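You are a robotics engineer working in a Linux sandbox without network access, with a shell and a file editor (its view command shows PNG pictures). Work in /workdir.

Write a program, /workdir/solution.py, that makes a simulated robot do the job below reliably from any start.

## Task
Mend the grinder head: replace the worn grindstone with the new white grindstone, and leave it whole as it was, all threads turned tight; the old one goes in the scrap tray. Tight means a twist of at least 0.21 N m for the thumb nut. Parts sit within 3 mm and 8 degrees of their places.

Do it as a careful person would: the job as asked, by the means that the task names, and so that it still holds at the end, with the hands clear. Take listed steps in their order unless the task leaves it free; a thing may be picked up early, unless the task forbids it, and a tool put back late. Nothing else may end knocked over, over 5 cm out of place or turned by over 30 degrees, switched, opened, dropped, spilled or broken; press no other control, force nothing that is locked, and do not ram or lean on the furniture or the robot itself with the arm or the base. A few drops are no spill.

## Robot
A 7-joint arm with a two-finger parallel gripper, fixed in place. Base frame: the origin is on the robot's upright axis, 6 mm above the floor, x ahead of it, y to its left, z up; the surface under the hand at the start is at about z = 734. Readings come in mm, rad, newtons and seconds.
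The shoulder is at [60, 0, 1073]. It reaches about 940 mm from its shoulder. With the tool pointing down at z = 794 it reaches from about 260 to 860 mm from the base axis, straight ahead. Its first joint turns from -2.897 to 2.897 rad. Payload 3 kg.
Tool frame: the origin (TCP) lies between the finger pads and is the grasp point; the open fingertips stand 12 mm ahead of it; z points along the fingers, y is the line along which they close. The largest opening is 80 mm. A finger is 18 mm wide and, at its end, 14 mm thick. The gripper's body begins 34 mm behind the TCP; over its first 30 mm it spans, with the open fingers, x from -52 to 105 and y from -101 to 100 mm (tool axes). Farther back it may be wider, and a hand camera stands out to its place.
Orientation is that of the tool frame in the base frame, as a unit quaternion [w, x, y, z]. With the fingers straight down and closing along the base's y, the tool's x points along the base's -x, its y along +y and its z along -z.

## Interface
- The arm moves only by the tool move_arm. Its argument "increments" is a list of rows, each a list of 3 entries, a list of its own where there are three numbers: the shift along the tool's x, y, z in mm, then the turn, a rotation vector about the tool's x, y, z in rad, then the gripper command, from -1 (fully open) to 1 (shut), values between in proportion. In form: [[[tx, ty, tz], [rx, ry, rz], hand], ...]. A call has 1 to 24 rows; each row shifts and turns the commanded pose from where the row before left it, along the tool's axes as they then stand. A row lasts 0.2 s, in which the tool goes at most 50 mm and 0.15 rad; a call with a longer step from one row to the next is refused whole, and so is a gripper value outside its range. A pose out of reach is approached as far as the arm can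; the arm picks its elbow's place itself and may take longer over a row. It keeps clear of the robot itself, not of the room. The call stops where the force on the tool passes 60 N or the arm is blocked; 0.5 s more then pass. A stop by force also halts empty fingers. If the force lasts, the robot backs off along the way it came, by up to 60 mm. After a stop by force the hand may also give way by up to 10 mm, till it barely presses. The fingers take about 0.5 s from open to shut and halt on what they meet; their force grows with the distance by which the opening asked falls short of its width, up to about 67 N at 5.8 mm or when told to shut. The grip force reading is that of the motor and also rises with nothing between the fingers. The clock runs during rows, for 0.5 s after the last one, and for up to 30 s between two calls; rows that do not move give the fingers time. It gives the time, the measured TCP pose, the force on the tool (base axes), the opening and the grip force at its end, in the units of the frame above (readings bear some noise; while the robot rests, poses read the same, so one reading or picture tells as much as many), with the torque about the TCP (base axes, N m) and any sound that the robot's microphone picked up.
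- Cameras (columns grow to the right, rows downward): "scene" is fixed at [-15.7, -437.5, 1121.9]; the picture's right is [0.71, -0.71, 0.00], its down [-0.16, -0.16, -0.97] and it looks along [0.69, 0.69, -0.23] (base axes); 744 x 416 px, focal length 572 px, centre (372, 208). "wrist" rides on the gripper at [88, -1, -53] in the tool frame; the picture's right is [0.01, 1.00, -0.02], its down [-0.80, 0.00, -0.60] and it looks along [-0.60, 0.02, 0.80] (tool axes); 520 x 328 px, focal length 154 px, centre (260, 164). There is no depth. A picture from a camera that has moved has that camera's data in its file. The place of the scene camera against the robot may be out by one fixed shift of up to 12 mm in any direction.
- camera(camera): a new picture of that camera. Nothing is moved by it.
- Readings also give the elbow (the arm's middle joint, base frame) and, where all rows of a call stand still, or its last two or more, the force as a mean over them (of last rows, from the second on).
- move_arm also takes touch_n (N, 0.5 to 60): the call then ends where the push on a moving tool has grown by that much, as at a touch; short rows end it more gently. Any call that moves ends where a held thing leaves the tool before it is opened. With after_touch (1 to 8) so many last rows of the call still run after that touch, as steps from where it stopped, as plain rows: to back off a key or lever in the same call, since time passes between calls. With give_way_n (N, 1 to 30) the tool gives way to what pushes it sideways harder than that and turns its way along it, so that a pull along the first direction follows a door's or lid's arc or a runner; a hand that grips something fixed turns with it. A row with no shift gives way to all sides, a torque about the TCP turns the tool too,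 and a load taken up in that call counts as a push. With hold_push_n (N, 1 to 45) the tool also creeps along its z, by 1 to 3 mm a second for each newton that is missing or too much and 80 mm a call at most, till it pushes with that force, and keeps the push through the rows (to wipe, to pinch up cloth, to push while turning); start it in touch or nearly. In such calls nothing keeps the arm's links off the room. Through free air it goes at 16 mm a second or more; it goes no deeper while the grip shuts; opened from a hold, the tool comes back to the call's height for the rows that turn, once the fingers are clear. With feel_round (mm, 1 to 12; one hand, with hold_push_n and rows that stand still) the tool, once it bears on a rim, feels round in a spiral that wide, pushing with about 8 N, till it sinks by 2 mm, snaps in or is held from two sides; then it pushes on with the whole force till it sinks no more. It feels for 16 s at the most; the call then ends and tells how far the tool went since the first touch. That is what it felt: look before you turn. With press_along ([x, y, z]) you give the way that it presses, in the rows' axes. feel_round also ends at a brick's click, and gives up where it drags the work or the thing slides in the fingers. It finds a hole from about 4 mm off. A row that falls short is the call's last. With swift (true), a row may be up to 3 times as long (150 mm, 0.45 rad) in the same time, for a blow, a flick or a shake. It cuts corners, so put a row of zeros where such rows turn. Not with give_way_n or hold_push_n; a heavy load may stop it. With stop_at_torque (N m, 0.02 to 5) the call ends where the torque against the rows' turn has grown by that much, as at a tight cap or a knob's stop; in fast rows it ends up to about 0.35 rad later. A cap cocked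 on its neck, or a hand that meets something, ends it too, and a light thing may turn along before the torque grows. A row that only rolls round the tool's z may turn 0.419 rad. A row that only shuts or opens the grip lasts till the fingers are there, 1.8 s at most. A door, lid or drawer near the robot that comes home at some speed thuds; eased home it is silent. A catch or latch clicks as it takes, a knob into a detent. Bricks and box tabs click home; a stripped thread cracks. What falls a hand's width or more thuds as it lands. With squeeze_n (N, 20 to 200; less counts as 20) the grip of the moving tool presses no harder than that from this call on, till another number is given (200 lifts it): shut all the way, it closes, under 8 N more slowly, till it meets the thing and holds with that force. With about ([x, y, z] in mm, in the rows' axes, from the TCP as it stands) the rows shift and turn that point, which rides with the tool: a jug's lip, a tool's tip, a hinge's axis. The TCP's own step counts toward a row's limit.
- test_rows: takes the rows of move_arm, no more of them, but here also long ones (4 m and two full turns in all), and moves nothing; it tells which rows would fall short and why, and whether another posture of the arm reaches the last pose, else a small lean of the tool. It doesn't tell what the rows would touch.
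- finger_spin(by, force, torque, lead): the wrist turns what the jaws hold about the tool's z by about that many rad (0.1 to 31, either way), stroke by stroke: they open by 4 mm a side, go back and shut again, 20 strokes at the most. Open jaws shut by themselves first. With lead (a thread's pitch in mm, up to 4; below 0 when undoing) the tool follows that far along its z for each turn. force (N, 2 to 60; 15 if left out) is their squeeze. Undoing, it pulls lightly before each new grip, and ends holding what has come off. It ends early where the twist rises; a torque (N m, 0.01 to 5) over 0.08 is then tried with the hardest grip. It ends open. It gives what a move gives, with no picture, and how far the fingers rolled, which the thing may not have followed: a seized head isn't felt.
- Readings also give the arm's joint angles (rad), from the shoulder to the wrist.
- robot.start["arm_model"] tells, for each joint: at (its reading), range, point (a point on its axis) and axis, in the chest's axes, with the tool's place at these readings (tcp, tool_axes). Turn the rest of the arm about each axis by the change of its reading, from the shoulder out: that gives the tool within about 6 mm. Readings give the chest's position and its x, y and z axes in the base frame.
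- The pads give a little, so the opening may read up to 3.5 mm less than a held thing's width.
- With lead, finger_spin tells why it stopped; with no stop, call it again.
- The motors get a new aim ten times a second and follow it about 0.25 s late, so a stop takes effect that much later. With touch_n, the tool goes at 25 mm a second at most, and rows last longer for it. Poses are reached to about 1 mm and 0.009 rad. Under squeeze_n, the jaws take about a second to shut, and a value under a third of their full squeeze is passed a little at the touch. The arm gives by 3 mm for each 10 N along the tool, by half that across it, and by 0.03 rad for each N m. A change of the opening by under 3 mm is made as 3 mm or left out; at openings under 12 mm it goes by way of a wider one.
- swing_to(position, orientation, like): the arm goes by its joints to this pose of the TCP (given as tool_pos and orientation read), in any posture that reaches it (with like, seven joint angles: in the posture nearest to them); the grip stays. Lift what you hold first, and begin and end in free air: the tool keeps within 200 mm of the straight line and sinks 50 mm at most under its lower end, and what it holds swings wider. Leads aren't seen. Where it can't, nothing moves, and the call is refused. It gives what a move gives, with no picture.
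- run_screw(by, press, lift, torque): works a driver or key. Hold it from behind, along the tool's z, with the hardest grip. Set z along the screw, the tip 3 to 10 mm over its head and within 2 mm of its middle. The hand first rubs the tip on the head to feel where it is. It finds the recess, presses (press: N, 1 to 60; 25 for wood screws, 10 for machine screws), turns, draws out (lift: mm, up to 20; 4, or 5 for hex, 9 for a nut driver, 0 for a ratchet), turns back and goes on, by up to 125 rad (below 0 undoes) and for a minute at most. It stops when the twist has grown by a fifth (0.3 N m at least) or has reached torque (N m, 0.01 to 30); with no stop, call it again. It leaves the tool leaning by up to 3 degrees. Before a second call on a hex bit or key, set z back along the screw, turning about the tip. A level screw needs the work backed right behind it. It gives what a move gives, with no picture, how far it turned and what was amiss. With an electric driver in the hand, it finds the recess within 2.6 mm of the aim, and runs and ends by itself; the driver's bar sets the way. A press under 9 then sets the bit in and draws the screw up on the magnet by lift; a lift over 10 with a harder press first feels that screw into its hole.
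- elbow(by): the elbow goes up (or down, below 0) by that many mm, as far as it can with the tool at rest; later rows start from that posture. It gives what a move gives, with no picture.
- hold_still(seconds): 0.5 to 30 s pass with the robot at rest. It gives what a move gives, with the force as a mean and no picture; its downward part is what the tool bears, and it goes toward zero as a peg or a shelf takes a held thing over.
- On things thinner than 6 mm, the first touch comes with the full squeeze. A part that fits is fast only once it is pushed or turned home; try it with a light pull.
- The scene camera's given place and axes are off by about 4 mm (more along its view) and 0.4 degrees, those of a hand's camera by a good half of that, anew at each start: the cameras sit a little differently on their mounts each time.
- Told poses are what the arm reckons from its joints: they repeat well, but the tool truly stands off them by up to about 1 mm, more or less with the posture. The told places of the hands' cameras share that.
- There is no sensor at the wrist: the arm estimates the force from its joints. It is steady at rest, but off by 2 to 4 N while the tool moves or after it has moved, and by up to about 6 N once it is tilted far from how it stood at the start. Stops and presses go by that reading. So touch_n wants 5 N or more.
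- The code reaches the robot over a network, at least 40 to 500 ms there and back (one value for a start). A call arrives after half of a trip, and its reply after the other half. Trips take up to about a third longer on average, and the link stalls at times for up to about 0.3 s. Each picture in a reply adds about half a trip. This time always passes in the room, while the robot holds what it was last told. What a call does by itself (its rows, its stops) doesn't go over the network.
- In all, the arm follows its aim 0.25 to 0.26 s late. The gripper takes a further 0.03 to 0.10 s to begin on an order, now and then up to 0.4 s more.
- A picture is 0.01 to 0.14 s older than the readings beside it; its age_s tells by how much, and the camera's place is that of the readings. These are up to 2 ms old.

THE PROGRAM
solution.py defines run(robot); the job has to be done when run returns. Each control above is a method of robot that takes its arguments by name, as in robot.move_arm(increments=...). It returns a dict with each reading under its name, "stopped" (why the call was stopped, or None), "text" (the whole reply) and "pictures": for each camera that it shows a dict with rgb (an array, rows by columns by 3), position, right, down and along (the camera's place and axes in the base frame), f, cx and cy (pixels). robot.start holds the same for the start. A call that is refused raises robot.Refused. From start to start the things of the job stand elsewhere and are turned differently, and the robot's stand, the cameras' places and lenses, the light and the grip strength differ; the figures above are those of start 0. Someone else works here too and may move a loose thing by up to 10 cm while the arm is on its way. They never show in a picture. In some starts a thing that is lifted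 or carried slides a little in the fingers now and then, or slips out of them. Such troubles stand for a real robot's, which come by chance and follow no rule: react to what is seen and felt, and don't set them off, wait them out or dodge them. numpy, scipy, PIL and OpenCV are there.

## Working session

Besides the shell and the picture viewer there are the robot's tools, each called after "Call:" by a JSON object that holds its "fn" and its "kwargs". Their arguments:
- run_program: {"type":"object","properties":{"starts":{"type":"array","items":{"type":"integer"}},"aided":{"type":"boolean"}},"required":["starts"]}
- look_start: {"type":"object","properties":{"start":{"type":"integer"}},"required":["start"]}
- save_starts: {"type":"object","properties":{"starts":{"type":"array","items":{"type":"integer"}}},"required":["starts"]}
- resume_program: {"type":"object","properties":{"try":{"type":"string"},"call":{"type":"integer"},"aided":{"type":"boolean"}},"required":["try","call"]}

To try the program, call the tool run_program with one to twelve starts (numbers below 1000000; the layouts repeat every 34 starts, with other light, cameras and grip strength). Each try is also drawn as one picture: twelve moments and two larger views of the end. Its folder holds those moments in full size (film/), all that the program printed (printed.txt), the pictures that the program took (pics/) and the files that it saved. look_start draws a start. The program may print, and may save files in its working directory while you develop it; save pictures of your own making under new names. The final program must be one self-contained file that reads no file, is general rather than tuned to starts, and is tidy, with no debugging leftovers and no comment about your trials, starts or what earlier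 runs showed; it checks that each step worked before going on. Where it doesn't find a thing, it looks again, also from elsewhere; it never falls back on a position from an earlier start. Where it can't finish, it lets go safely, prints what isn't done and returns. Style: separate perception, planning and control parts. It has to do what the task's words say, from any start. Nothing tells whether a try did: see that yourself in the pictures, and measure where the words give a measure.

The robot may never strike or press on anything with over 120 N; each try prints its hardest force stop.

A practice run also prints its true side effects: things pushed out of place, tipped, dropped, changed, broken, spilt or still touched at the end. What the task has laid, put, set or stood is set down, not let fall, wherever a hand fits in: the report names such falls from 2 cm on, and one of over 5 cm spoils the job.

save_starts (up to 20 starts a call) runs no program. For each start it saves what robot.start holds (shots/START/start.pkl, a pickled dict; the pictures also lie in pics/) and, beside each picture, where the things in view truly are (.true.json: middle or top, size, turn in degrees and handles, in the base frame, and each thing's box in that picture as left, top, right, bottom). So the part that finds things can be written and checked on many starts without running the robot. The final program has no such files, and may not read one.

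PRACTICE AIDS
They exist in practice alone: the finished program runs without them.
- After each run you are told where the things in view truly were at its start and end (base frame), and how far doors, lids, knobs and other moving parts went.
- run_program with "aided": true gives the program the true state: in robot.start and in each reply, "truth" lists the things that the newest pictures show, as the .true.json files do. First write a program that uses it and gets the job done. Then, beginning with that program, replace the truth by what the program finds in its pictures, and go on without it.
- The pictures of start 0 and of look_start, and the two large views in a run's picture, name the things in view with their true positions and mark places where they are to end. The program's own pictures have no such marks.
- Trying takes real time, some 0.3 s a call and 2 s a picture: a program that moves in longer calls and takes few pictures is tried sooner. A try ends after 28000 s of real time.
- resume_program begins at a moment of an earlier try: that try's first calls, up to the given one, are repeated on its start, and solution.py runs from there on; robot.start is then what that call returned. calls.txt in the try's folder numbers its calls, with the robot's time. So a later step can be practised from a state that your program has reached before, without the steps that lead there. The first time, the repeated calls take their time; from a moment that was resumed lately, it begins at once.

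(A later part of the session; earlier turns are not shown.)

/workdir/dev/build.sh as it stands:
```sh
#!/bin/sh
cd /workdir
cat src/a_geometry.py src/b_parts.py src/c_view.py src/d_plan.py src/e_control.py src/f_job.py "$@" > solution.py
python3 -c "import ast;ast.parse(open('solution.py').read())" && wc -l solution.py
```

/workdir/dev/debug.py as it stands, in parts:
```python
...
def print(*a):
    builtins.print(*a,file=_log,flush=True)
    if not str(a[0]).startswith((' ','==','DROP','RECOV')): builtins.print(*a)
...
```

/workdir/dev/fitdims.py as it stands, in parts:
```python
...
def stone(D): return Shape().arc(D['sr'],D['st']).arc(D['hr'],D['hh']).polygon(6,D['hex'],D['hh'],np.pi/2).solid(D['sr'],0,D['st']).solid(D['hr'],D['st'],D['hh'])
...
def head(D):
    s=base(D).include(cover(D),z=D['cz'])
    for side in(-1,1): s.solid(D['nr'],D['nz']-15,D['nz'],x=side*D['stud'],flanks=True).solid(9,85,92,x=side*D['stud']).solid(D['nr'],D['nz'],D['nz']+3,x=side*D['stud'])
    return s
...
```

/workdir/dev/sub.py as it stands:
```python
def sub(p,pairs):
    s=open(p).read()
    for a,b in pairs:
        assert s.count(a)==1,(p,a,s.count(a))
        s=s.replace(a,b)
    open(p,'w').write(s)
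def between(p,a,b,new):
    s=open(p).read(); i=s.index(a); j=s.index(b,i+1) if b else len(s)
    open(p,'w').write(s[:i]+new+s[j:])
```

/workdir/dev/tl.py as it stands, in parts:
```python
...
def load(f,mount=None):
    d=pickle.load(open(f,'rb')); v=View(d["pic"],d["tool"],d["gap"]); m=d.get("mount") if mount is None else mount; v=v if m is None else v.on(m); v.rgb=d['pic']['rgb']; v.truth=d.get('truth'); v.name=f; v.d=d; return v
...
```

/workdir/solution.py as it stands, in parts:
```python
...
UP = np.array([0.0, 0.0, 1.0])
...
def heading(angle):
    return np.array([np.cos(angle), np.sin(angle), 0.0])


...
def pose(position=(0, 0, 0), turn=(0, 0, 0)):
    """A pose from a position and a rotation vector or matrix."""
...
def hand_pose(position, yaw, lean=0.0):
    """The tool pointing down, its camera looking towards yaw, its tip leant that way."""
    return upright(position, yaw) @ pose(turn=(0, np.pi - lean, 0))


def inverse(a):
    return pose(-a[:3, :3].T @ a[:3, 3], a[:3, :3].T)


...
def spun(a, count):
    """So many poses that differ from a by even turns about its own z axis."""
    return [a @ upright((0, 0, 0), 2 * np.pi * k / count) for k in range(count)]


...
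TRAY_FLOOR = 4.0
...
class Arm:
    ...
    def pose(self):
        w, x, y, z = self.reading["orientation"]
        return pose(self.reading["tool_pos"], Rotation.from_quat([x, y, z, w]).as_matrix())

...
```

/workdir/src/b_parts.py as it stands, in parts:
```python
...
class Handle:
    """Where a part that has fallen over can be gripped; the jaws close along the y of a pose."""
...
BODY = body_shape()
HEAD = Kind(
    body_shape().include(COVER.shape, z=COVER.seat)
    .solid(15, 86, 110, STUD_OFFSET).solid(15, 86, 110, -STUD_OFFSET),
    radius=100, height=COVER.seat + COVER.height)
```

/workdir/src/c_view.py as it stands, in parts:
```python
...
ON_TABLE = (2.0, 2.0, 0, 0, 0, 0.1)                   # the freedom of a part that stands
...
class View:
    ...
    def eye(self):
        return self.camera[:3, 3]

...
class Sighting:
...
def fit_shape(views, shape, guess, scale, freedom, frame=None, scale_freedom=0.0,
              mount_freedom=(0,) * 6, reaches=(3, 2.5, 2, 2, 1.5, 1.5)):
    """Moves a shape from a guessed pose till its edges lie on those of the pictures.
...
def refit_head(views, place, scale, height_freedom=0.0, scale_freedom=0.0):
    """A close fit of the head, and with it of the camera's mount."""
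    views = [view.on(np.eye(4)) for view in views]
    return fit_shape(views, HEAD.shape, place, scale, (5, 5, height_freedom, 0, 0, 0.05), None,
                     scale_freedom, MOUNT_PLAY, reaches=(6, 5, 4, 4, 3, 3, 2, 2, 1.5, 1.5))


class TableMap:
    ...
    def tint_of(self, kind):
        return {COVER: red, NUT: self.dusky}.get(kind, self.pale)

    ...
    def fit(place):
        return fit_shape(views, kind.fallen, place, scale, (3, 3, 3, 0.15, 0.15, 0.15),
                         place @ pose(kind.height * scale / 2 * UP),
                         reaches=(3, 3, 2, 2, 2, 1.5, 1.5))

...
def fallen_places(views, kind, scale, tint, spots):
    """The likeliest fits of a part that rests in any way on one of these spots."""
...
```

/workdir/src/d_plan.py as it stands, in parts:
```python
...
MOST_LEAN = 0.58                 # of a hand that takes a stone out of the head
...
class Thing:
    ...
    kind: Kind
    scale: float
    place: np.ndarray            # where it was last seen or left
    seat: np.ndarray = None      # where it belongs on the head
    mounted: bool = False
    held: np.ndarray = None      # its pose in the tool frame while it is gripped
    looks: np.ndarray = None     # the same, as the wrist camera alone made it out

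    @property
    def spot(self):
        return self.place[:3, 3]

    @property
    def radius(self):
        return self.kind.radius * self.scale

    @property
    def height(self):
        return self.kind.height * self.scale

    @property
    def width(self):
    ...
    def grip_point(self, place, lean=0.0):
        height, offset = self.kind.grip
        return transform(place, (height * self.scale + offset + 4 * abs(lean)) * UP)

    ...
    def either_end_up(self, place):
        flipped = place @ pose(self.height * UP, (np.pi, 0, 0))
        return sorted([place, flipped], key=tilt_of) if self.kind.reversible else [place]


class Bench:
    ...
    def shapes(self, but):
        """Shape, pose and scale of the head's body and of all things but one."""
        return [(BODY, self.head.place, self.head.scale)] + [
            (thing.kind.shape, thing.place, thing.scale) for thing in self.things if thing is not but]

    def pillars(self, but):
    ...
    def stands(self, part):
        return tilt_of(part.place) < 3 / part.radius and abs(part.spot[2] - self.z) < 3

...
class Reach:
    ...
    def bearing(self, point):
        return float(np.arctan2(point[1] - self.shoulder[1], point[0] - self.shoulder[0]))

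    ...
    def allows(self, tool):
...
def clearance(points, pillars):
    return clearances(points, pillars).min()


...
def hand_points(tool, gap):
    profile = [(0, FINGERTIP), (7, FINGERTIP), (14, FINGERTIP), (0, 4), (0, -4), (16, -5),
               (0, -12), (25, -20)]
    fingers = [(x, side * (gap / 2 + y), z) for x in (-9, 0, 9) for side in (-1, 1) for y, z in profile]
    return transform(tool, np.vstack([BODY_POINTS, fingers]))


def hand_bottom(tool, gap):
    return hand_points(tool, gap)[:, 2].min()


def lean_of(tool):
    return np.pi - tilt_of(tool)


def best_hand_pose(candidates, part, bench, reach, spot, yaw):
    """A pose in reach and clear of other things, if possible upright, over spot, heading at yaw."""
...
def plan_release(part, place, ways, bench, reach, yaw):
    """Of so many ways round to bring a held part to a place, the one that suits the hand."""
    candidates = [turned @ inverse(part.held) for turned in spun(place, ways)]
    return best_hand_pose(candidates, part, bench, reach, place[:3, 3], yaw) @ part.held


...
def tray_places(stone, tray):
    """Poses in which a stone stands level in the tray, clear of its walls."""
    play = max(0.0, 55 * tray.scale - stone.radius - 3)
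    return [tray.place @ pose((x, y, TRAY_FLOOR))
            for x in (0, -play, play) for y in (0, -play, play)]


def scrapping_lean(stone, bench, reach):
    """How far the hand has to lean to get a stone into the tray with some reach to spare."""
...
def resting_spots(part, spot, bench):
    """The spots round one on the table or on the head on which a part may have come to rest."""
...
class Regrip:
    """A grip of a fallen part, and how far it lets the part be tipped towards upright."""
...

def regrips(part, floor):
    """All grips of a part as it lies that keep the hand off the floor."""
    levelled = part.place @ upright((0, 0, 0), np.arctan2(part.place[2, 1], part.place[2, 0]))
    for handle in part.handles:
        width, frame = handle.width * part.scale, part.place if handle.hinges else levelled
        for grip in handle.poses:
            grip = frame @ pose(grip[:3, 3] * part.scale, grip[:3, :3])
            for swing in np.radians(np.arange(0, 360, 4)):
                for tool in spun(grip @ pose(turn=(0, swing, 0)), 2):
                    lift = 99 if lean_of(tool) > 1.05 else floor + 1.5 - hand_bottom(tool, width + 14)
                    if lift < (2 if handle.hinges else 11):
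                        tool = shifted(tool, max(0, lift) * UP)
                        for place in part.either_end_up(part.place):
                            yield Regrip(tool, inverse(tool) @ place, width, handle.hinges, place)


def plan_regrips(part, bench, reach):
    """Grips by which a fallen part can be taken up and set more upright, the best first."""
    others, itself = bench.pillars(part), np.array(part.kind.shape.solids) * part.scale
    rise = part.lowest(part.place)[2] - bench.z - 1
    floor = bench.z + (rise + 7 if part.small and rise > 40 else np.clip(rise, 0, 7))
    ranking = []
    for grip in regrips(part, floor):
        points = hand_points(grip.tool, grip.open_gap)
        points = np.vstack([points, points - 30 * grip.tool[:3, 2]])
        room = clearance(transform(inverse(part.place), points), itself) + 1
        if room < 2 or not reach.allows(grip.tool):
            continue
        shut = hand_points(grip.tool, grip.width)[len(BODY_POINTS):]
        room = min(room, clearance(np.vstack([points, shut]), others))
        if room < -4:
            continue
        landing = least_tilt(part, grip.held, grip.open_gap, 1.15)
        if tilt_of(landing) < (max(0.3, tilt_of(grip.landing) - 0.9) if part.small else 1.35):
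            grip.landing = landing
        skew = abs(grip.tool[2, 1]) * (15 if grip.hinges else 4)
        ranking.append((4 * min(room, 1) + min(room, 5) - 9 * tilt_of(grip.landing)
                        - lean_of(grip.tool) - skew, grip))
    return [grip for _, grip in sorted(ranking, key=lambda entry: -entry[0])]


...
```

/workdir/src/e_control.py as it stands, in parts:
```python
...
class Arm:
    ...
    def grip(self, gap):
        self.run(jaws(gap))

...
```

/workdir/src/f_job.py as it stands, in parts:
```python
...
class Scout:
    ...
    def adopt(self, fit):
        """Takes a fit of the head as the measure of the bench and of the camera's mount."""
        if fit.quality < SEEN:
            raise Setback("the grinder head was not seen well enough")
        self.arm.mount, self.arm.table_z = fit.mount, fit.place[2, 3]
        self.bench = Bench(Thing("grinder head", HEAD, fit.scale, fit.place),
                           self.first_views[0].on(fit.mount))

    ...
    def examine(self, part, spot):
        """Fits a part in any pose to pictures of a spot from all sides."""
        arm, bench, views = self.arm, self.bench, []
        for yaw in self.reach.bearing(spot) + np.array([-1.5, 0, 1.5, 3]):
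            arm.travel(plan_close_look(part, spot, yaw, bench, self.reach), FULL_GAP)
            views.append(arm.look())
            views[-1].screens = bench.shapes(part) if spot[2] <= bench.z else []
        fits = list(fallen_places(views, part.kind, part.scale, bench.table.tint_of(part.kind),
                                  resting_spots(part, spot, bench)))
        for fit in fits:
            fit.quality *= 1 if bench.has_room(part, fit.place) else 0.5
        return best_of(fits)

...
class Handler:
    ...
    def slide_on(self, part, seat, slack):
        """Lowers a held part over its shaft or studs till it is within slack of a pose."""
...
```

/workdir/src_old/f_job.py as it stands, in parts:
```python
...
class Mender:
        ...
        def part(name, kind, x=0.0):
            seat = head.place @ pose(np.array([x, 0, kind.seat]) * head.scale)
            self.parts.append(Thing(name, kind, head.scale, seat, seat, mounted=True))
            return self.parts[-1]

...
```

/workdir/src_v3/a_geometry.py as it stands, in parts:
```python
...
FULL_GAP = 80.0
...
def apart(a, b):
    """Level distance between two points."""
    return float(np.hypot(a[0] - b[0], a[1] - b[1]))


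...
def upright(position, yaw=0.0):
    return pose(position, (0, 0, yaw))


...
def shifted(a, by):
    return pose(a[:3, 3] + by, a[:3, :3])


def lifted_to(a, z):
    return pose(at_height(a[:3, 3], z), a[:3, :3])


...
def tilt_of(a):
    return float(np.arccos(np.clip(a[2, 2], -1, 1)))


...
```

```bash
cd /workdir && python3 - <<'EOF'
import json
j=json.load(open('shots/16/pics/000_scene.true.json'))
for t in (j if isinstance(j,list) else j['things']):
    if 'scrap' in t['name']: print(t)
EOF
for x in "53 1" "53 2" "60 2" "61 1"; do set -- $x; echo start $1; awk -v k=$2 '/== fasten/{c++} c==k' runs/029_start$1/log.txt | grep -E "standing|shut_on|hold pick|slide_on n[56]|regrip|screw_on n|held" | cut -c1-110 | awk '/held/{h++; if(h>1) next} /regrip/{r++} r<2'; done
```

```text
{'name': 'millhead scrap', 'top': [460.0, 776.0, 735.0], 'size': [117.0, 117.0], 'yaw': -60.0}
start 53
   standing q 0.53 [328.94 592.36 734.12] yaw -47.6 tilt 0.0 moved [ 0.05 -0.29 -0.38]
  #238 t516.5 shut_on n2 p[329.3, 592.5, 748.6] y163.6 l0 F[-2.0, 0.2, -0.5] Mz0.08 g28.5/68.0 
   hold pick_f q 0.52 d [-0.05  0.05 -0.  ] rot deg [ 0.   -0.61  0.1 ]
   held left thumb nut [488.44 631.96 843.9 ] yaw -47.4 tilt 0.0
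  #244 t523.0 slide_on n6 p[488.8, 631.9, 846.4] y164.0 l0 F[0.6, -0.8, -0.3] Mz0.05 g28.5/67.5 stopped in row
  #248 t526.5 slide_on n6 p[488.6, 631.7, 846.4] y163.6 l0 F[-0.1, 0.5, -1.6] Mz0.05 g28.3/67.3 stopped in row
  #252 t529.9 slide_on n6 p[489.1, 632.8, 847.2] y164.0 l0 F[0.8, 1.5, -1.3] Mz-0.04 g28.3/67.8 stopped in row
  #256 t533.4 slide_on n6 p[487.6, 632.2, 845.9] y164.0 l0 F[0.6, 0.5, -0.2] Mz0.12 g28.3/67.4 stopped in row 
  #260 t537.1 slide_on n6 p[487.1, 631.6, 839.5] y163.4 l0 F[1.3, 9.2, -2.9] Mz0.03 g28.3/67.6 stopped in row 
  #261 t537.9 screw_on n1 p[487.1, 631.6, 839.5] y163.4 l0 F[-1.0, -2.1, 3.6] Mz0.07 g28.3/67.3 
  #262 t543.1 screw_on n23 p[487.8, 631.3, 839.0] y-16.6 l0 F[6.4, 6.7, -3.0] Mz0.2 g28.3/67.1 
  #265 t548.8 regrip n12 p[488.0, 631.2, 838.8] y164.0 l0 F[-0.3, -5.3, -1.7] Mz0.13 g28.3/68.1 
  #266 t551.0 screw_on n8 p[487.2, 631.4, 838.1] y-16.6 l0 F[-2.4, 1.1, 0.3] Mz0.12 g28.3/67.9 
start 53
   standing q 0.54 [649.55 412.74 734.32] yaw -39.6 tilt 0.0 moved [ 0.14 -0.5  -0.18]
  #300 t644.3 shut_on n2 p[649.7, 413.6, 748.8] y163.8 l0 F[-0.7, 1.5, -0.1] Mz0.04 g29.0/67.5 
   hold pick_f q 0.49 d [-0.   -0.01  0.03] rot deg [0.   0.05 0.2 ]
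   held right thumb nut [588.38 537.6  844.  ] yaw -40.4 tilt 0.0
  #306 t650.6 slide_on n6 p[588.1, 537.5, 846.2] y163.8 l0 F[-0.6, 0.4, 2.1] Mz0.05 g29.0/67.8 stopped in row 
  #310 t654.1 slide_on n6 p[585.8, 538.3, 847.7] y164.8 l1 F[-0.7, 0.6, 0.9] Mz0.02 g29.0/68.0 stopped in row 
  #314 t657.3 slide_on n6 p[586.0, 538.4, 847.6] y164.3 l1 F[-0.7, -0.8, -0.1] Mz0.11 g29.0/67.6 stopped in ro
  #318 t660.7 slide_on n6 p[586.4, 539.1, 847.5] y164.8 l1 F[-1.2, -0.1, -1.0] Mz0.1 g29.0/68.1 stopped in row
  #322 t663.9 slide_on n6 p[584.4, 539.3, 847.3] y164.4 l1 F[-0.2, -0.8, -0.9] Mz0.12 g28.8/68.1 stopped in ro
  #326 t667.1 slide_on n6 p[584.3, 538.5, 847.7] y164.8 l1 F[-0.9, 0.4, -1.5] Mz0.06 g28.8/67.9 stopped in row
  #330 t670.4 slide_on n6 p[584.7, 537.6, 847.4] y164.3 l1 F[-1.0, 0.1, 0.3] Mz0.06 g28.8/67.2 stopped in row 
  #334 t673.9 slide_on n6 p[587.8, 537.1, 839.7] y164.7 l1 F[1.2, 2.2, -1.1] Mz0.15 g28.8/67.6 stopped in row 
  #335 t674.6 screw_on n1 p[587.8, 537.1, 839.7] y164.7 l1 F[5.0, 5.9, -1.1] Mz0.18 g28.8/68.1 
  #336 t679.9 screw_on n23 p[588.9, 536.8, 838.8] y-14.9 l1 F[-4.6, 6.6, 2.1] Mz0.1 g28.8/67.6 
  #339 t686.1 regrip n12 p[585.9, 537.6, 839.1] y164.1 l1 F[0.7, 3.3, -0.1] Mz0.0 g28.5/68.6 
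  #340 t688.6 screw_on n8 p[590.7, 536.4, 838.5] y-16.0 l0 F[10.5, 5.8, -0.3] Mz0.04 g28.5/67.7 
start 60
   standing q 0.59 [391.27 446.06 734.27] yaw -45.2 tilt 0.0 moved [ 0.13 -0.33  0.27]
  #329 t644.8 shut_on n2 p[392.2, 446.5, 748.9] y166.2 l0 F[1.4, -0.2, -0.9] Mz0.27 g29.0/30.8 
   hold pick_f q 0.58 d [ 0.02  0.03 -0.19] rot deg [ 0.   -1.    0.17]
   held right thumb nut [477.43 605.63 844.9 ] yaw -44.3 tilt 0.0
  #335 t651.7 slide_on n6 p[478.5, 604.9, 847.3] y165.7 l0 F[0.3, -0.2, 1.0] Mz-0.03 g29.0/31.0 stopped in row
  #339 t655.2 slide_on n6 p[475.2, 605.7, 848.9] y167.8 l1 F[0.4, -0.5, 1.9] Mz-0.02 g29.0/30.9 stopped in row
  #343 t658.6 slide_on n6 p[477.3, 605.8, 846.9] y167.8 l1 F[0.8, 0.7, -1.1] Mz0.1 g29.0/30.5 stopped in row 5
  #347 t662.0 slide_on n6 p[475.3, 607.3, 848.8] y167.3 l1 F[0.4, 0.4, -0.6] Mz0.08 g29.0/30.9 stopped in row 
  #351 t665.5 slide_on n6 p[475.5, 606.7, 848.6] y167.8 l0 F[1.8, -0.7, -0.2] Mz-0.09 g29.0/30.7 stopped in ro
  #355 t668.8 slide_on n6 p[473.9, 605.8, 848.9] y167.8 l0 F[1.7, 0.2, 1.5] Mz0.19 g29.0/30.8 stopped in row 5
  #359 t672.2 slide_on n6 p[474.9, 604.9, 848.9] y167.7 l1 F[1.9, 1.0, 0.5] Mz0.04 g29.0/30.7 stopped in row 5
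  #363 t675.8 slide_on n6 p[477.2, 605.3, 839.5] y167.7 l1 F[3.7, -2.2, 7.0] Mz-0.06 g29.0/30.4 
  #364 t676.6 screw_on n1 p[477.2, 605.3, 839.4] y167.7 l1 F[2.5, -4.0, 10.4] Mz-0.06 g29.0/31.1 
  #365 t684.9 screw_on n23 p[476.5, 605.5, 838.7] y-12.3 l0 F[-4.4, -1.7, 8.1] Mz0.02 g29.0/30.3 
  #368 t690.9 regrip n12 p[477.1, 605.2, 840.3] y165.8 l0 F[-1.0, -2.7, 0.1] Mz0.01 g28.5/30.8 
  #369 t693.2 screw_on n8 p[476.7, 605.4, 839.5] y-14.5 l0 F[-0.5, -1.9, -2.0] Mz-0.08 g28.2/30.8 
start 61
   standing q 0.64 [160.9  487.73 736.73] yaw -4.0 tilt 0.0 moved [-0.03  0.11  0.33]
  #203 t474.2 shut_on n2 p[161.4, 487.1, 751.6] y-154.7 l0 F[-0.5, 2.0, -0.7] Mz-0.01 g29.2/66.0 
   hold pick_f q 0.58 d [-0.08  0.06  0.01] rot deg [-0.   -1.3  -0.06]
   held left thumb nut [276.15 586.24 849.2 ] yaw -3.4 tilt 0.1
  #209 t483.0 slide_on n6 p[276.2, 586.5, 851.1] y-154.7 l0 F[-0.7, 2.2, 2.0] Mz-0.14 g29.2/66.1 stopped in ro
  #213 t487.9 slide_on n6 p[277.9, 587.1, 852.4] y-154.7 l0 F[0.0, 1.4, 0.9] Mz0.0 g29.2/65.9 stopped in row 5
  #217 t492.8 slide_on n6 p[276.6, 586.6, 851.6] y-154.7 l0 F[-0.1, 1.3, 0.6] Mz0.12 g29.2/65.2 stopped in row
  #221 t497.6 slide_on n6 p[275.7, 586.6, 850.2] y-154.7 l0 F[-1.8, -1.4, -0.2] Mz-0.04 g29.2/65.1 stopped in 
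  #225 t502.7 slide_on n6 p[275.6, 585.8, 843.3] y-147.2 l0 F[1.2, 2.0, -0.8] Mz0.13 g29.2/64.4 stopped in row
  #226 t503.8 screw_on n1 p[275.6, 585.8, 843.3] y-147.2 l0 F[2.3, -0.3, 3.5] Mz0.14 g29.0/64.6 
  #227 t509.3 screw_on n23 p[275.9, 586.1, 842.6] y33.0 l0 F[-4.3, -4.4, 2.4] Mz-0.12 g29.0/64.7 
  #230 t516.4 regrip n12 p[274.9, 585.7, 843.8] y-154.8 l0 F[0.3, 0.6, 1.9] Mz-0.15 g28.0/64.5 
  #231 t519.6 screw_on n8 p[276.5, 586.5, 843.1] y25.0 l0 F[1.5, 3.6, 1.4] Mz0.03 g28.0/65.1 
```

```bash
cd /workdir && grep -l -i "crack" runs/*/log.txt; grep -h -o "heard: [a-z ,]*" runs/02[6-9]*/log.txt | sort | uniq -c; cat > /tmp/e6.py <<'EOF'
exec(open('/workdir/dev/sub.py').read())
between('src/d_plan.py','def tray_places(','def search_pattern','''def scrapping_lean(stone, bench, reach):
    """How far the hand has to lean to get a stone into the tray with some reach to spare."""
    yaw = reach.bearing(bench.tray.spot)
    beyond = pose(bench.tray.spot + 12 * heading(yaw) + TRAY_FLOOR * UP)
    candidates = [hand_pose(stone.grip_point(beyond, lean), yaw + turn, lean)
                  for turn in np.radians(np.arange(-90, 91, 15))
                  for lean in (0, 0.15, 0.25, 0.35, 0.45, 0.52)]
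    if not any(map(reach.allows, candidates)):
        return MOST_LEAN
    return lean_of(best_hand_pose(candidates, stone, bench, reach, bench.tray.spot, yaw))


def plan_scrapping(stone, bench, reach):
    """The pose for a held stone on the tray's floor, as near its middle as the hand can get."""
    tray = bench.tray
    shifts = max(0.0, 55 * tray.scale - stone.radius - 3) * np.linspace(-1, 1, 5)
    candidates = [place @ inverse(stone.held) for x in shifts for y in shifts
                  for place in spun(tray.place @ pose((x, y, TRAY_FLOOR)), 36)]
    tool = best_hand_pose(candidates, stone, bench, reach, tray.spot, reach.bearing(tray.spot))
    return tool @ stone.held


''')
EOF
python3 /tmp/e6.py && dev/build.sh && awk 'length>100{print FILENAME":"FNR": "$0}' src/*.py; python3 - <<'EOF'
import ast,re,collections
src=open('/workdir/solution.py').read(); t=ast.parse(src)
names=[n.name for n in ast.walk(t) if isinstance(n,(ast.FunctionDef,ast.ClassDef))]+[x.id for n in t.body if isinstance(n,ast.Assign) for x in n.targets]
print([n for n in names if len(re.findall(r'\b'+n+r'\b',src))<2])
EOF
```

```text
      7 heard: thud 
2062 solution.py
src/c_view.py:365:     seen.quality = fit_shape(views[-1:], kind.shape, seen.place, scale, ON_TABLE, reaches=(1.5,)).quality
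src/d_plan.py:54:         across = Handle(spun(pose(self.grip_point(np.eye(4)) / self.scale), 36)[:18], self.kind.width)
src/d_plan.py:76:         self.mounted = (apart(self.spot, self.seat[:3, 3]) < 3 and tilt_of(self.place) < 3 / self.radius
src/d_plan.py:126:             (thing.kind.shape, thing.place, thing.scale) for thing in self.things if thing is not but]
src/d_plan.py:227:     fingers = [(x, side * (gap / 2 + y), z) for x in (-9, 0, 9) for side in (-1, 1) for y, z in profile]
src/d_plan.py:314:         if reach.allows(lifted_to(tool, z)) and clearance(hand_points(lifted_to(tool, z), FULL_GAP), pillars) > 12:
src/d_plan.py:369:                     lift = 99 if lean_of(tool) > 1.05 else floor + 1.5 - hand_bottom(tool, width + 14)
src/d_plan.py:437:             room = min(clearance(hand_points(tool, grip.open_gap), pillars) for tool in tipping + laying)
src/e_control.py:53:         """Runs steps of (shift, turn, opening) in the tool's axes; tells whether all of them ran."""
src/f_job.py:84:         self.adopt(refit_head([*views, view], lifted_to(fit.place, foot), (top - foot) / HEAD.height))
src/f_job.py:518:         seat = plan_release(part, part.seat, part.kind.symmetry, bench, self.reach, bench.square_yaw)
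src/f_job.py:574:             left = ", ".join(f"{step.__name__.replace('_', ' ')} the {part.name}" for step, part in steps)
[]
```

```bash
cd /workdir && cat > /tmp/e7.py <<'EOF'
exec(open('/workdir/dev/sub.py').read())
sub('src/c_view.py',[
("""    seen.quality = fit_shape(views[-1:], kind.shape, seen.place, scale, ON_TABLE, reaches=(1.5,)).quality
    return seen
""","""    latest = fit_shape(views[-1:], kind.shape, seen.place, scale, ON_TABLE, reaches=(1.5,))
    return replace(seen, quality=latest.quality)
""")])
sub('src/d_plan.py',[
("""        across = Handle(spun(pose(self.grip_point(np.eye(4)) / self.scale), 36)[:18], self.kind.width)
        return (across, *self.kind.handles)
""","""        usual = pose(self.grip_point(np.eye(4)) / self.scale)
        return (Handle(spun(usual, 36)[:18], self.kind.width), *self.kind.handles)
"""),
("""        self.mounted = (apart(self.spot, self.seat[:3, 3]) < 3 and tilt_of(self.place) < 3 / self.radius
""","""        self.mounted = (self.level and apart(self.spot, self.seat[:3, 3]) < 3
"""),
("""    @property
    def carried(self):""","""    @property
    def level(self):
        return tilt_of(self.place) < 3 / self.radius

    @property
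    def carried(self):"""),
("return tilt_of(part.place) < 3 / part.radius and abs","return part.level and abs"),
("""        return [(BODY, self.head.place, self.head.scale)] + [
            (thing.kind.shape, thing.place, thing.scale) for thing in self.things if thing is not but]
""","""        others = [(one.kind.shape, one.place, one.scale) for one in self.things if one is not but]
        return [(BODY, self.head.place, self.head.scale), *others]
"""),
("""    fingers = [(x, side * (gap / 2 + y), z) for x in (-9, 0, 9) for side in (-1, 1) for y, z in profile]
""","""    fingers = [(x, side * (gap / 2 + y), z)
               for x in (-9, 0, 9) for side in (-1, 1) for y, z in profile]
"""),
("""        if reach.allows(lifted_to(tool, z)) and clearance(hand_points(lifted_to(tool, z), FULL_GAP), pillars) > 12:
            return lifted_to(tool, z)
""","""        tool = lifted_to(tool, z)
        if reach.allows(tool) and clearance(hand_points(tool, FULL_GAP), pillars) > 12:
            return tool
"""),
("""            room = min(clearance(hand_points(tool, grip.open_gap), pillars) for tool in tipping + laying)
""","""            room = min(clearance(hand_points(tool, grip.open_gap), pillars)
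                       for tool in tipping + laying)
"""),
])
between('src/d_plan.py','def regrips(part, floor):','def plan_regrips','''def poses_at(hold, gap, floor, most_lift):
    """Hand poses all round the y axis of a hold, raised a little where they'd meet the floor."""
    for swing in np.radians(np.arange(0, 360, 4)):
        for tool in spun(hold @ pose(turn=(0, swing, 0)), 2):
            if lean_of(tool) < 1.05:
                lift = max(0, floor + 1.5 - hand_bottom(tool, gap))
                if lift < most_lift:
                    yield shifted(tool, lift * UP)


def regrips(part, floor):
    """All grips of a part as it lies that keep the hand off the floor."""
    levelled = part.place @ upright((0, 0, 0), np.arctan2(part.place[2, 1], part.place[2, 0]))
    for handle in part.handles:
        width, frame = handle.width * part.scale, part.place if handle.hinges else levelled
        for hold in handle.poses:
            hold = frame @ pose(hold[:3, 3] * part.scale, hold[:3, :3])
            for tool in poses_at(hold, width + 14, floor, 2 if handle.hinges else 11):
                for place in part.either_end_up(part.place):
                    yield Regrip(tool, inverse(tool) @ place, width, handle.hinges, place)


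''')
sub('src/e_control.py',[("Runs steps of (shift, turn, opening) in the tool's axes; tells whether all of them ran.","Runs steps of (shift, turn, opening) in the tool's axes; tells whether all ran.")])
sub('src/f_job.py',[
("""        self.adopt(refit_head([*views, view], lifted_to(fit.place, foot), (top - foot) / HEAD.height))
""","""        scale = (top - foot) / HEAD.height
        self.adopt(refit_head([*views, view], lifted_to(fit.place, foot), scale))
"""),
("""        seat = plan_release(part, part.seat, part.kind.symmetry, bench, self.reach, bench.square_yaw)
        handler.slide_on(part, seat, 2)
""","""        ways = part.kind.symmetry
        seat = plan_release(part, part.seat, ways, bench, self.reach, bench.square_yaw)
        handler.slide_on(part, seat, 2)
"""),
("""            left = ", ".join(f"{step.__name__.replace('_', ' ')} the {part.name}" for step, part in steps)
            print(f"Stopped: {setback}. Not done: {left}.")
""","""            left = [f"{step.__name__.replace('_', ' ')} the {part.name}" for step, part in steps]
            print(f"Stopped: {setback}. Not done: {', '.join(left)}.")
"""),
("""        arm, bench, views = self.arm, self.bench, []
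        for yaw in""","""        arm, bench, views = self.arm, self.bench, []
        spots, tint = resting_spots(part, spot, bench), bench.table.tint_of(part.kind)
        if not len(spots):
            return Sighting(part.place, part.scale, 0.0)
        for yaw in"""),
("""        fits = list(fallen_places(views, part.kind, part.scale, bench.table.tint_of(part.kind),
                                  resting_spots(part, spot, bench)))
""","""        fits = list(fallen_places(views, part.kind, part.scale, tint, spots))
"""),
])
EOF
python3 /tmp/e7.py && dev/build.sh dev/debug.py && awk 'length>100{print FILENAME":"FNR": "$0}' src/*.py
```

```text
2197 solution.py
```

Call:
{"fn": "run_program", "kwargs": {"starts": [68,69,70,71,72,73,74,75,76,77,78,79]}}

```text
start 68: the program ran to its end; ended at 708 s after 332 calls; force stops 0; side effects: none; picture: runs/030_start68/film.png
truly, at the start (base frame, mm): white grindstone middle [600.0, 8.0, 749.0], turned 161.0 degrees; upper grinding plate middle [704.0, 170.0, 815.0], turned -84.0 degrees; throat cover middle [704.0, 170.0, 837.0], turned -84.0 degrees; thumb nut middle [697.0, 240.0, 831.0], turned 107.0 degrees; thumb nut middle [711.0, 99.0, 832.0], turned -29.0 degrees; millhead scrap top [688.0, 437.0, 738.0], turned -54.0 degrees
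truly, at the end (base frame, mm): feed auger middle [704.0, 170.0, 834.0], turned -86.0 degrees; upper grinding plate middle [704.0, 170.0, 815.0], turned -85.0 degrees; throat cover middle [704.0, 169.0, 837.0], turned -85.0 degrees; thumb nut middle [697.0, 240.0, 831.0], turned 24.0 degrees; thumb nut middle [711.0, 99.0, 831.0], turned 64.0 degrees; worn grindstone middle [690.0, 431.0, 752.0], turned -54.0 degrees; millhead scrap top [688.0, 437.0, 738.0], turned -54.0 degrees; scrap tray middle [688.0, 437.0, 749.0], turned -54.0 degrees; leaflet middle [977.0, 184.0, 868.0], turned -88.0 degrees
!! SETBACK carry(white grindstone) the arm was stopped on its way
The grinder head is mended.

start 69: the program ran to its end; ended at 794 s after 395 calls; force stops 0; side effects: none; picture: runs/030_start69/film.png
truly, at the start (base frame, mm): white grindstone middle [629.0, -8.0, 750.0], turned -81.0 degrees; upper grinding plate middle [804.0, 18.0, 818.0], turned -94.0 degrees; throat cover middle [804.0, 18.0, 841.0], turned -94.0 degrees; thumb nut middle [809.0, 90.0, 836.0], turned 9.0 degrees; thumb nut middle [798.0, -54.0, 834.0], turned -94.0 degrees; millhead scrap top [793.0, 246.0, 740.0], turned -83.0 degrees
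truly, at the end (base frame, mm): feed auger middle [804.0, 18.0, 837.0], turned -93.0 degrees; upper grinding plate middle [804.0, 18.0, 818.0], turned -94.0 degrees; throat cover middle [804.0, 18.0, 841.0], turned -94.0 degrees; thumb nut middle [809.0, 90.0, 834.0], turned -131.0 degrees; thumb nut middle [798.0, -54.0, 834.0], turned -38.0 degrees; worn grindstone middle [795.0, 246.0, 754.0], turned -74.0 degrees; millhead scrap top [793.0, 246.0, 740.0], turned -83.0 degrees; scrap tray middle [793.0, 246.0, 751.0], turned -83.0 degrees
The grinder head is mended.

start 70: the program ran to its end; ended at 878 s after 363 calls; force stops 0; side effects: none; picture: runs/030_start70/film.png
truly, at the start (base frame, mm): white grindstone middle [567.0, 431.0, 745.0], turned 9.0 degrees; feed auger middle [498.0, 650.0, 830.0], turned -40.0 degrees; upper grinding plate middle [498.0, 650.0, 812.0], turned -40.0 degrees; throat cover middle [498.0, 650.0, 834.0], turned -40.0 degrees; thumb nut middle [443.0, 696.0, 828.0], turned 143.0 degrees; thumb nut middle [552.0, 605.0, 827.0], turned -40.0 degrees; millhead scrap top [317.0, 730.0, 734.0], turned -21.0 degrees
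truly, at the end (base frame, mm): feed auger middle [498.0, 650.0, 830.0], turned -41.0 degrees; upper grinding plate middle [498.0, 651.0, 812.0], turned -40.0 degrees; throat cover middle [498.0, 650.0, 834.0], turned -40.0 degrees; thumb nut middle [443.0, 696.0, 827.0], turned 51.0 degrees; thumb nut middle [552.0, 605.0, 827.0], turned 47.0 degrees; worn grindstone middle [317.0, 728.0, 749.0], turned -11.0 degrees; millhead scrap top [317.0, 730.0, 734.0], turned -21.0 degrees; scrap tray middle [317.0, 730.0, 745.0], turned -21.0 degrees
The grinder head is mended.

start 71: the program ran to its end; ended at 881 s after 325 calls; force stops 0; side effects: none; picture: runs/030_start71/film.png
truly, at the start (base frame, mm): white grindstone middle [612.0, 345.0, 757.0], turned -12.0 degrees; feed auger middle [559.0, 575.0, 844.0], turned -51.0 degrees; upper grinding plate middle [559.0, 575.0, 825.0], turned -51.0 degrees; throat cover middle [559.0, 575.0, 848.0], turned -51.0 degrees; thumb nut middle [514.0, 631.0, 841.0], turned -51.0 degrees; thumb nut middle [604.0, 518.0, 843.0], turned -170.0 degrees; millhead scrap top [435.0, 741.0, 747.0], turned -72.0 degrees
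truly, at the end (base frame, mm): feed auger middle [559.0, 575.0, 844.0], turned -51.0 degrees; upper grinding plate middle [559.0, 575.0, 825.0], turned -51.0 degrees; throat cover middle [559.0, 574.0, 848.0], turned -52.0 degrees; thumb nut middle [514.0, 631.0, 841.0], turned -34.0 degrees; thumb nut middle [604.0, 518.0, 841.0], turned 23.0 degrees; worn grindstone middle [437.0, 740.0, 761.0], turned -42.0 degrees; millhead scrap top [435.0, 741.0, 747.0], turned -72.0 degrees; scrap tray middle [435.0, 741.0, 757.0], turned -72.0 degrees
!! SETBACK pick_from_table(cover) the cover is no longer where it was
The grinder head is mended.

start 72: the program ran to its end; ended at 794 s after 342 calls; force stops 1, the hardest at 60 N; side effects: none; picture: runs/030_start72/film.png
truly, at the start (base frame, mm): white grindstone middle [330.0, 445.0, 751.0], turned -6.0 degrees; feed auger middle [457.0, 528.0, 837.0], turned -41.0 degrees; upper grinding plate middle [457.0, 528.0, 818.0], turned -41.0 degrees; throat cover middle [457.0, 528.0, 841.0], turned -41.0 degrees; thumb nut middle [403.0, 574.0, 835.0], turned 73.0 degrees; thumb nut middle [511.0, 481.0, 834.0], turned -41.0 degrees; millhead scrap top [279.0, 606.0, 741.0], turned -32.0 degrees; scrap tray middle [279.0, 606.0, 752.0], turned -32.0 degrees
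truly, at the end (base frame, mm): feed auger middle [457.0, 528.0, 837.0], turned -40.0 degrees; upper grinding plate middle [458.0, 528.0, 818.0], turned -41.0 degrees; throat cover middle [457.0, 527.0, 841.0], turned -41.0 degrees; thumb nut middle [403.0, 574.0, 834.0], turned -5.0 degrees; thumb nut middle [511.0, 481.0, 834.0], turned 33.0 degrees; worn grindstone middle [279.0, 609.0, 755.0], turned -12.0 degrees; millhead scrap top [279.0, 606.0, 741.0], turned -32.0 degrees; scrap tray middle [279.0, 606.0, 752.0], turned -32.0 degrees; leaflet middle [621.0, 709.0, 866.0], turned -28.0 degrees
!! SETBACK regrip(left thumb nut) the left thumb nut is not between the jaws
The grinder head is mended.

start 73: the program ran to its end; ended at 866 s after 331 calls; force stops 0; side effects: none; picture: runs/030_start73/film.png
truly, at the start (base frame, mm): white grindstone middle [561.0, 476.0, 753.0], turned -13.0 degrees; upper grinding plate middle [409.0, 619.0, 820.0], turned -42.0 degrees; throat cover middle [409.0, 619.0, 843.0], turned -42.0 degrees; thumb nut middle [356.0, 667.0, 838.0], turned -111.0 degrees; thumb nut middle [462.0, 570.0, 836.0], turned -42.0 degrees; millhead scrap top [276.0, 749.0, 742.0], turned -30.0 degrees
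truly, at the end (base frame, mm): feed auger middle [409.0, 619.0, 839.0], turned -101.0 degrees; upper grinding plate middle [409.0, 619.0, 820.0], turned -43.0 degrees; throat cover middle [409.0, 618.0, 843.0], turned -43.0 degrees; thumb nut middle [356.0, 667.0, 836.0], turned -23.0 degrees; thumb nut middle [462.0, 570.0, 836.0], turned 24.0 degrees; worn grindstone middle [275.0, 755.0, 757.0], turned -89.0 degrees; millhead scrap top [276.0, 749.0, 742.0], turned -30.0 degrees; scrap tray middle [276.0, 749.0, 753.0], turned -30.0 degrees
!! SETBACK carry(cover) the arm was stopped on its way
!! SETBACK pick_from_table(auger) the auger is no longer where it was
The grinder head is mended.

start 74: the program ran to its end; ended at 823 s after 323 calls; force stops 0; side effects: none; picture: runs/030_start74/film.png
truly, at the start (base frame, mm): white grindstone middle [619.0, 314.0, 751.0], turned -38.0 degrees; upper grinding plate middle [619.0, 488.0, 816.0], turned -51.0 degrees; throat cover middle [619.0, 488.0, 838.0], turned -51.0 degrees; thumb nut middle [576.0, 542.0, 832.0], turned -51.0 degrees; thumb nut middle [663.0, 433.0, 832.0], turned -51.0 degrees; millhead scrap top [418.0, 605.0, 741.0], turned -43.0 degrees; scrap tray middle [418.0, 605.0, 752.0], turned -43.0 degrees
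truly, at the end (base frame, mm): feed auger middle [620.0, 488.0, 834.0], turned -52.0 degrees; upper grinding plate middle [620.0, 488.0, 816.0], turned -51.0 degrees; throat cover middle [620.0, 487.0, 838.0], turned -52.0 degrees; thumb nut middle [576.0, 542.0, 832.0], turned -74.0 degrees; thumb nut middle [663.0, 433.0, 832.0], turned -57.0 degrees; worn grindstone middle [420.0, 607.0, 755.0], turned -33.0 degrees; millhead scrap top [418.0, 605.0, 741.0], turned -43.0 degrees; scrap tray middle [418.0, 605.0, 752.0], turned -43.0 degrees
The grinder head is mended.

start 75: the program ran to its end; ended at 790 s after 320 calls; force stops 0; side effects: none; picture: runs/030_start75/film.png
truly, at the start (base frame, mm): white grindstone middle [256.0, 712.0, 750.0], turned -120.0 degrees; feed auger middle [338.0, 566.0, 838.0], turned -47.0 degrees; upper grinding plate middle [338.0, 566.0, 819.0], turned -47.0 degrees; throat cover middle [338.0, 566.0, 842.0], turned -47.0 degrees; thumb nut middle [288.0, 619.0, 836.0], turned -107.0 degrees; thumb nut middle [388.0, 512.0, 835.0], turned -47.0 degrees; millhead scrap top [564.0, 585.0, 739.0], turned -44.0 degrees
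truly, at the end (base frame, mm): 
!! SETBACK carry(auger) the arm was stopped on its way
The grinder head is mended.

start 76: the program ran to its end; ended at 704 s after 296 calls; force stops 0; side effects: none; picture: runs/030_start76/film.png
truly, at the start (base frame, mm): white grindstone middle [533.0, 321.0, 761.0], turned -62.0 degrees; feed auger middle [575.0, 501.0, 844.0], turned -50.0 degrees; upper grinding plate middle [575.0, 501.0, 826.0], turned -50.0 degrees; throat cover middle [575.0, 501.0, 847.0], turned -50.0 degrees; thumb nut middle [530.0, 553.0, 841.0], turned -50.0 degrees; thumb nut middle [619.0, 448.0, 841.0], turned 32.0 degrees; millhead scrap top [408.0, 565.0, 752.0], turned -48.0 degrees
truly, at the end (base frame, mm): feed auger middle [575.0, 500.0, 844.0], turned -50.0 degrees; upper grinding plate middle [575.0, 501.0, 826.0], turned -50.0 degrees; throat cover middle [575.0, 500.0, 847.0], turned -50.0 degrees; thumb nut middle [530.0, 553.0, 841.0], turned -44.0 degrees; thumb nut middle [619.0, 448.0, 841.0], turned 42.0 degrees; worn grindstone middle [410.0, 565.0, 766.0], turned -48.0 degrees; millhead scrap top [408.0, 565.0, 752.0], turned -48.0 degrees; scrap tray middle [408.0, 565.0, 763.0], turned -48.0 degrees
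The grinder head is mended.

start 77: the program ran to its end; ended at 800 s after 355 calls; force stops 0; side effects: none; picture: runs/030_start77/film.png
truly, at the start (base frame, mm): white grindstone middle [751.0, 302.0, 764.0], turned -64.0 degrees; upper grinding plate middle [622.0, 491.0, 833.0], turned -50.0 degrees; throat cover middle [622.0, 491.0, 856.0], turned -50.0 degrees; thumb nut middle [574.0, 547.0, 852.0], turned -72.0 degrees; thumb nut middle [670.0, 434.0, 849.0], turned -50.0 degrees; millhead scrap top [511.0, 708.0, 753.0], turned -86.0 degrees
truly, at the end (base frame, mm): feed auger middle [622.0, 491.0, 852.0], turned -49.0 degrees; upper grinding plate middle [622.0, 491.0, 833.0], turned -50.0 degrees; throat cover middle [623.0, 491.0, 856.0], turned -50.0 degrees; thumb nut middle [574.0, 547.0, 849.0], turned 44.0 degrees; thumb nut middle [670.0, 434.0, 849.0], turned 64.0 degrees; worn grindstone middle [513.0, 709.0, 768.0], turned -35.0 degrees; millhead scrap top [511.0, 708.0, 753.0], turned -86.0 degrees; scrap tray middle [511.0, 708.0, 763.0], turned -86.0 degrees
!! SETBACK draw_off(upper plate) the upper plate is not between the jaws
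!! SETBACK carry(white grindstone) the arm was stopped on its way
!! SETBACK pick_from_table(white grindstone) the white grindstone is no longer where it was
The grinder head is mended.

start 78: the program ran to its end; ended at 675 s after 296 calls; force stops 0; side effects: none; picture: runs/030_start78/film.png
truly, at the start (base frame, mm): white grindstone middle [622.0, 306.0, 759.0], turned -178.0 degrees; feed auger middle [504.0, 554.0, 845.0], turned -43.0 degrees; upper grinding plate middle [504.0, 554.0, 826.0], turned -43.0 degrees; throat cover middle [504.0, 554.0, 849.0], turned -43.0 degrees; thumb nut middle [452.0, 603.0, 842.0], turned -43.0 degrees; thumb nut middle [556.0, 505.0, 843.0], turned -73.0 degrees; millhead scrap top [400.0, 730.0, 749.0], turned -49.0 degrees
truly, at the end (base frame, mm): feed auger middle [504.0, 554.0, 845.0], turned -43.0 degrees; upper grinding plate middle [504.0, 554.0, 826.0], turned -43.0 degrees; throat cover middle [504.0, 554.0, 849.0], turned -43.0 degrees; thumb nut middle [452.0, 603.0, 842.0], turned 9.0 degrees; thumb nut middle [556.0, 505.0, 842.0], turned -29.0 degrees; worn grindstone middle [402.0, 732.0, 763.0], turned -49.0 degrees; millhead scrap top [400.0, 730.0, 749.0], turned -49.0 degrees; scrap tray middle [400.0, 730.0, 760.0], turned -49.0 degrees
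The grinder head is mended.

start 79: the program ran to its end; ended at 2780 s after 944 calls; force stops 4, the hardest at 76 N; side effects: none; picture: runs/030_start79/film.png
truly, at the start (base frame, mm): white grindstone middle [486.0, 270.0, 759.0], turned -136.0 degrees; feed auger middle [531.0, 510.0, 844.0], turned -50.0 degrees; upper grinding plate middle [531.0, 510.0, 826.0], turned -50.0 degrees; throat cover middle [531.0, 510.0, 848.0], turned -50.0 degrees; thumb nut middle [485.0, 565.0, 841.0], turned -50.0 degrees; thumb nut middle [576.0, 455.0, 841.0], turned -50.0 degrees; millhead scrap top [401.0, 637.0, 748.0], turned -61.0 degrees; scrap tray middle [401.0, 637.0, 760.0], turned -61.0 degrees
truly, at the end (base frame, mm): white grindstone middle [486.0, 270.0, 759.0], turned -136.0 degrees; feed auger middle [598.0, 242.0, 762.0], turned -50.0 degrees; upper grinding plate middle [220.0, 562.0, 759.0], turned -50.0 degrees; throat cover middle [338.0, 364.0, 769.0], turned -52.0 degrees; thumb nut middle [323.0, 506.0, 755.0], turned -33.0 degrees; thumb nut middle [580.0, 294.0, 758.0], turned -72.0 degrees; worn grindstone middle [471.0, 451.0, 759.0], turned 25.0 degrees; millhead scrap top [401.0, 637.0, 748.0], turned -61.0 degrees; scrap tray middle [401.0, 637.0, 760.0], turned -61.0 degrees
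!! SETBACK carry(worn grindstone) the arm was stopped on its way
!! SETBACK tip_up(worn grindstone) the arm was stopped on its way
!! SETBACK tip_up(worn grindstone) the arm was stopped on its way
!! SETBACK tip_up(worn grindstone) the arm was stopped on its way
!! SETBACK tip_up(worn grindstone) the arm was stopped on its way
!! SETBACK tip_up(worn grindstone) the arm was stopped on its way
!! SETBACK tip_up(worn grindstone) the arm was stopped on its way
!! SETBACK tip_up(worn grindstone) the arm was stopped on its way
!! SETBACK stand_up(worn grindstone) the worn grindstone could not be stood up
Stopped: the worn grindstone could not be stood up. Not done: scrap the worn grindstone, put on the white grindstone, put on the auger, put on the upper plate, put on the cover, fasten the left thumb nut, fasten the right thumb nut.
```

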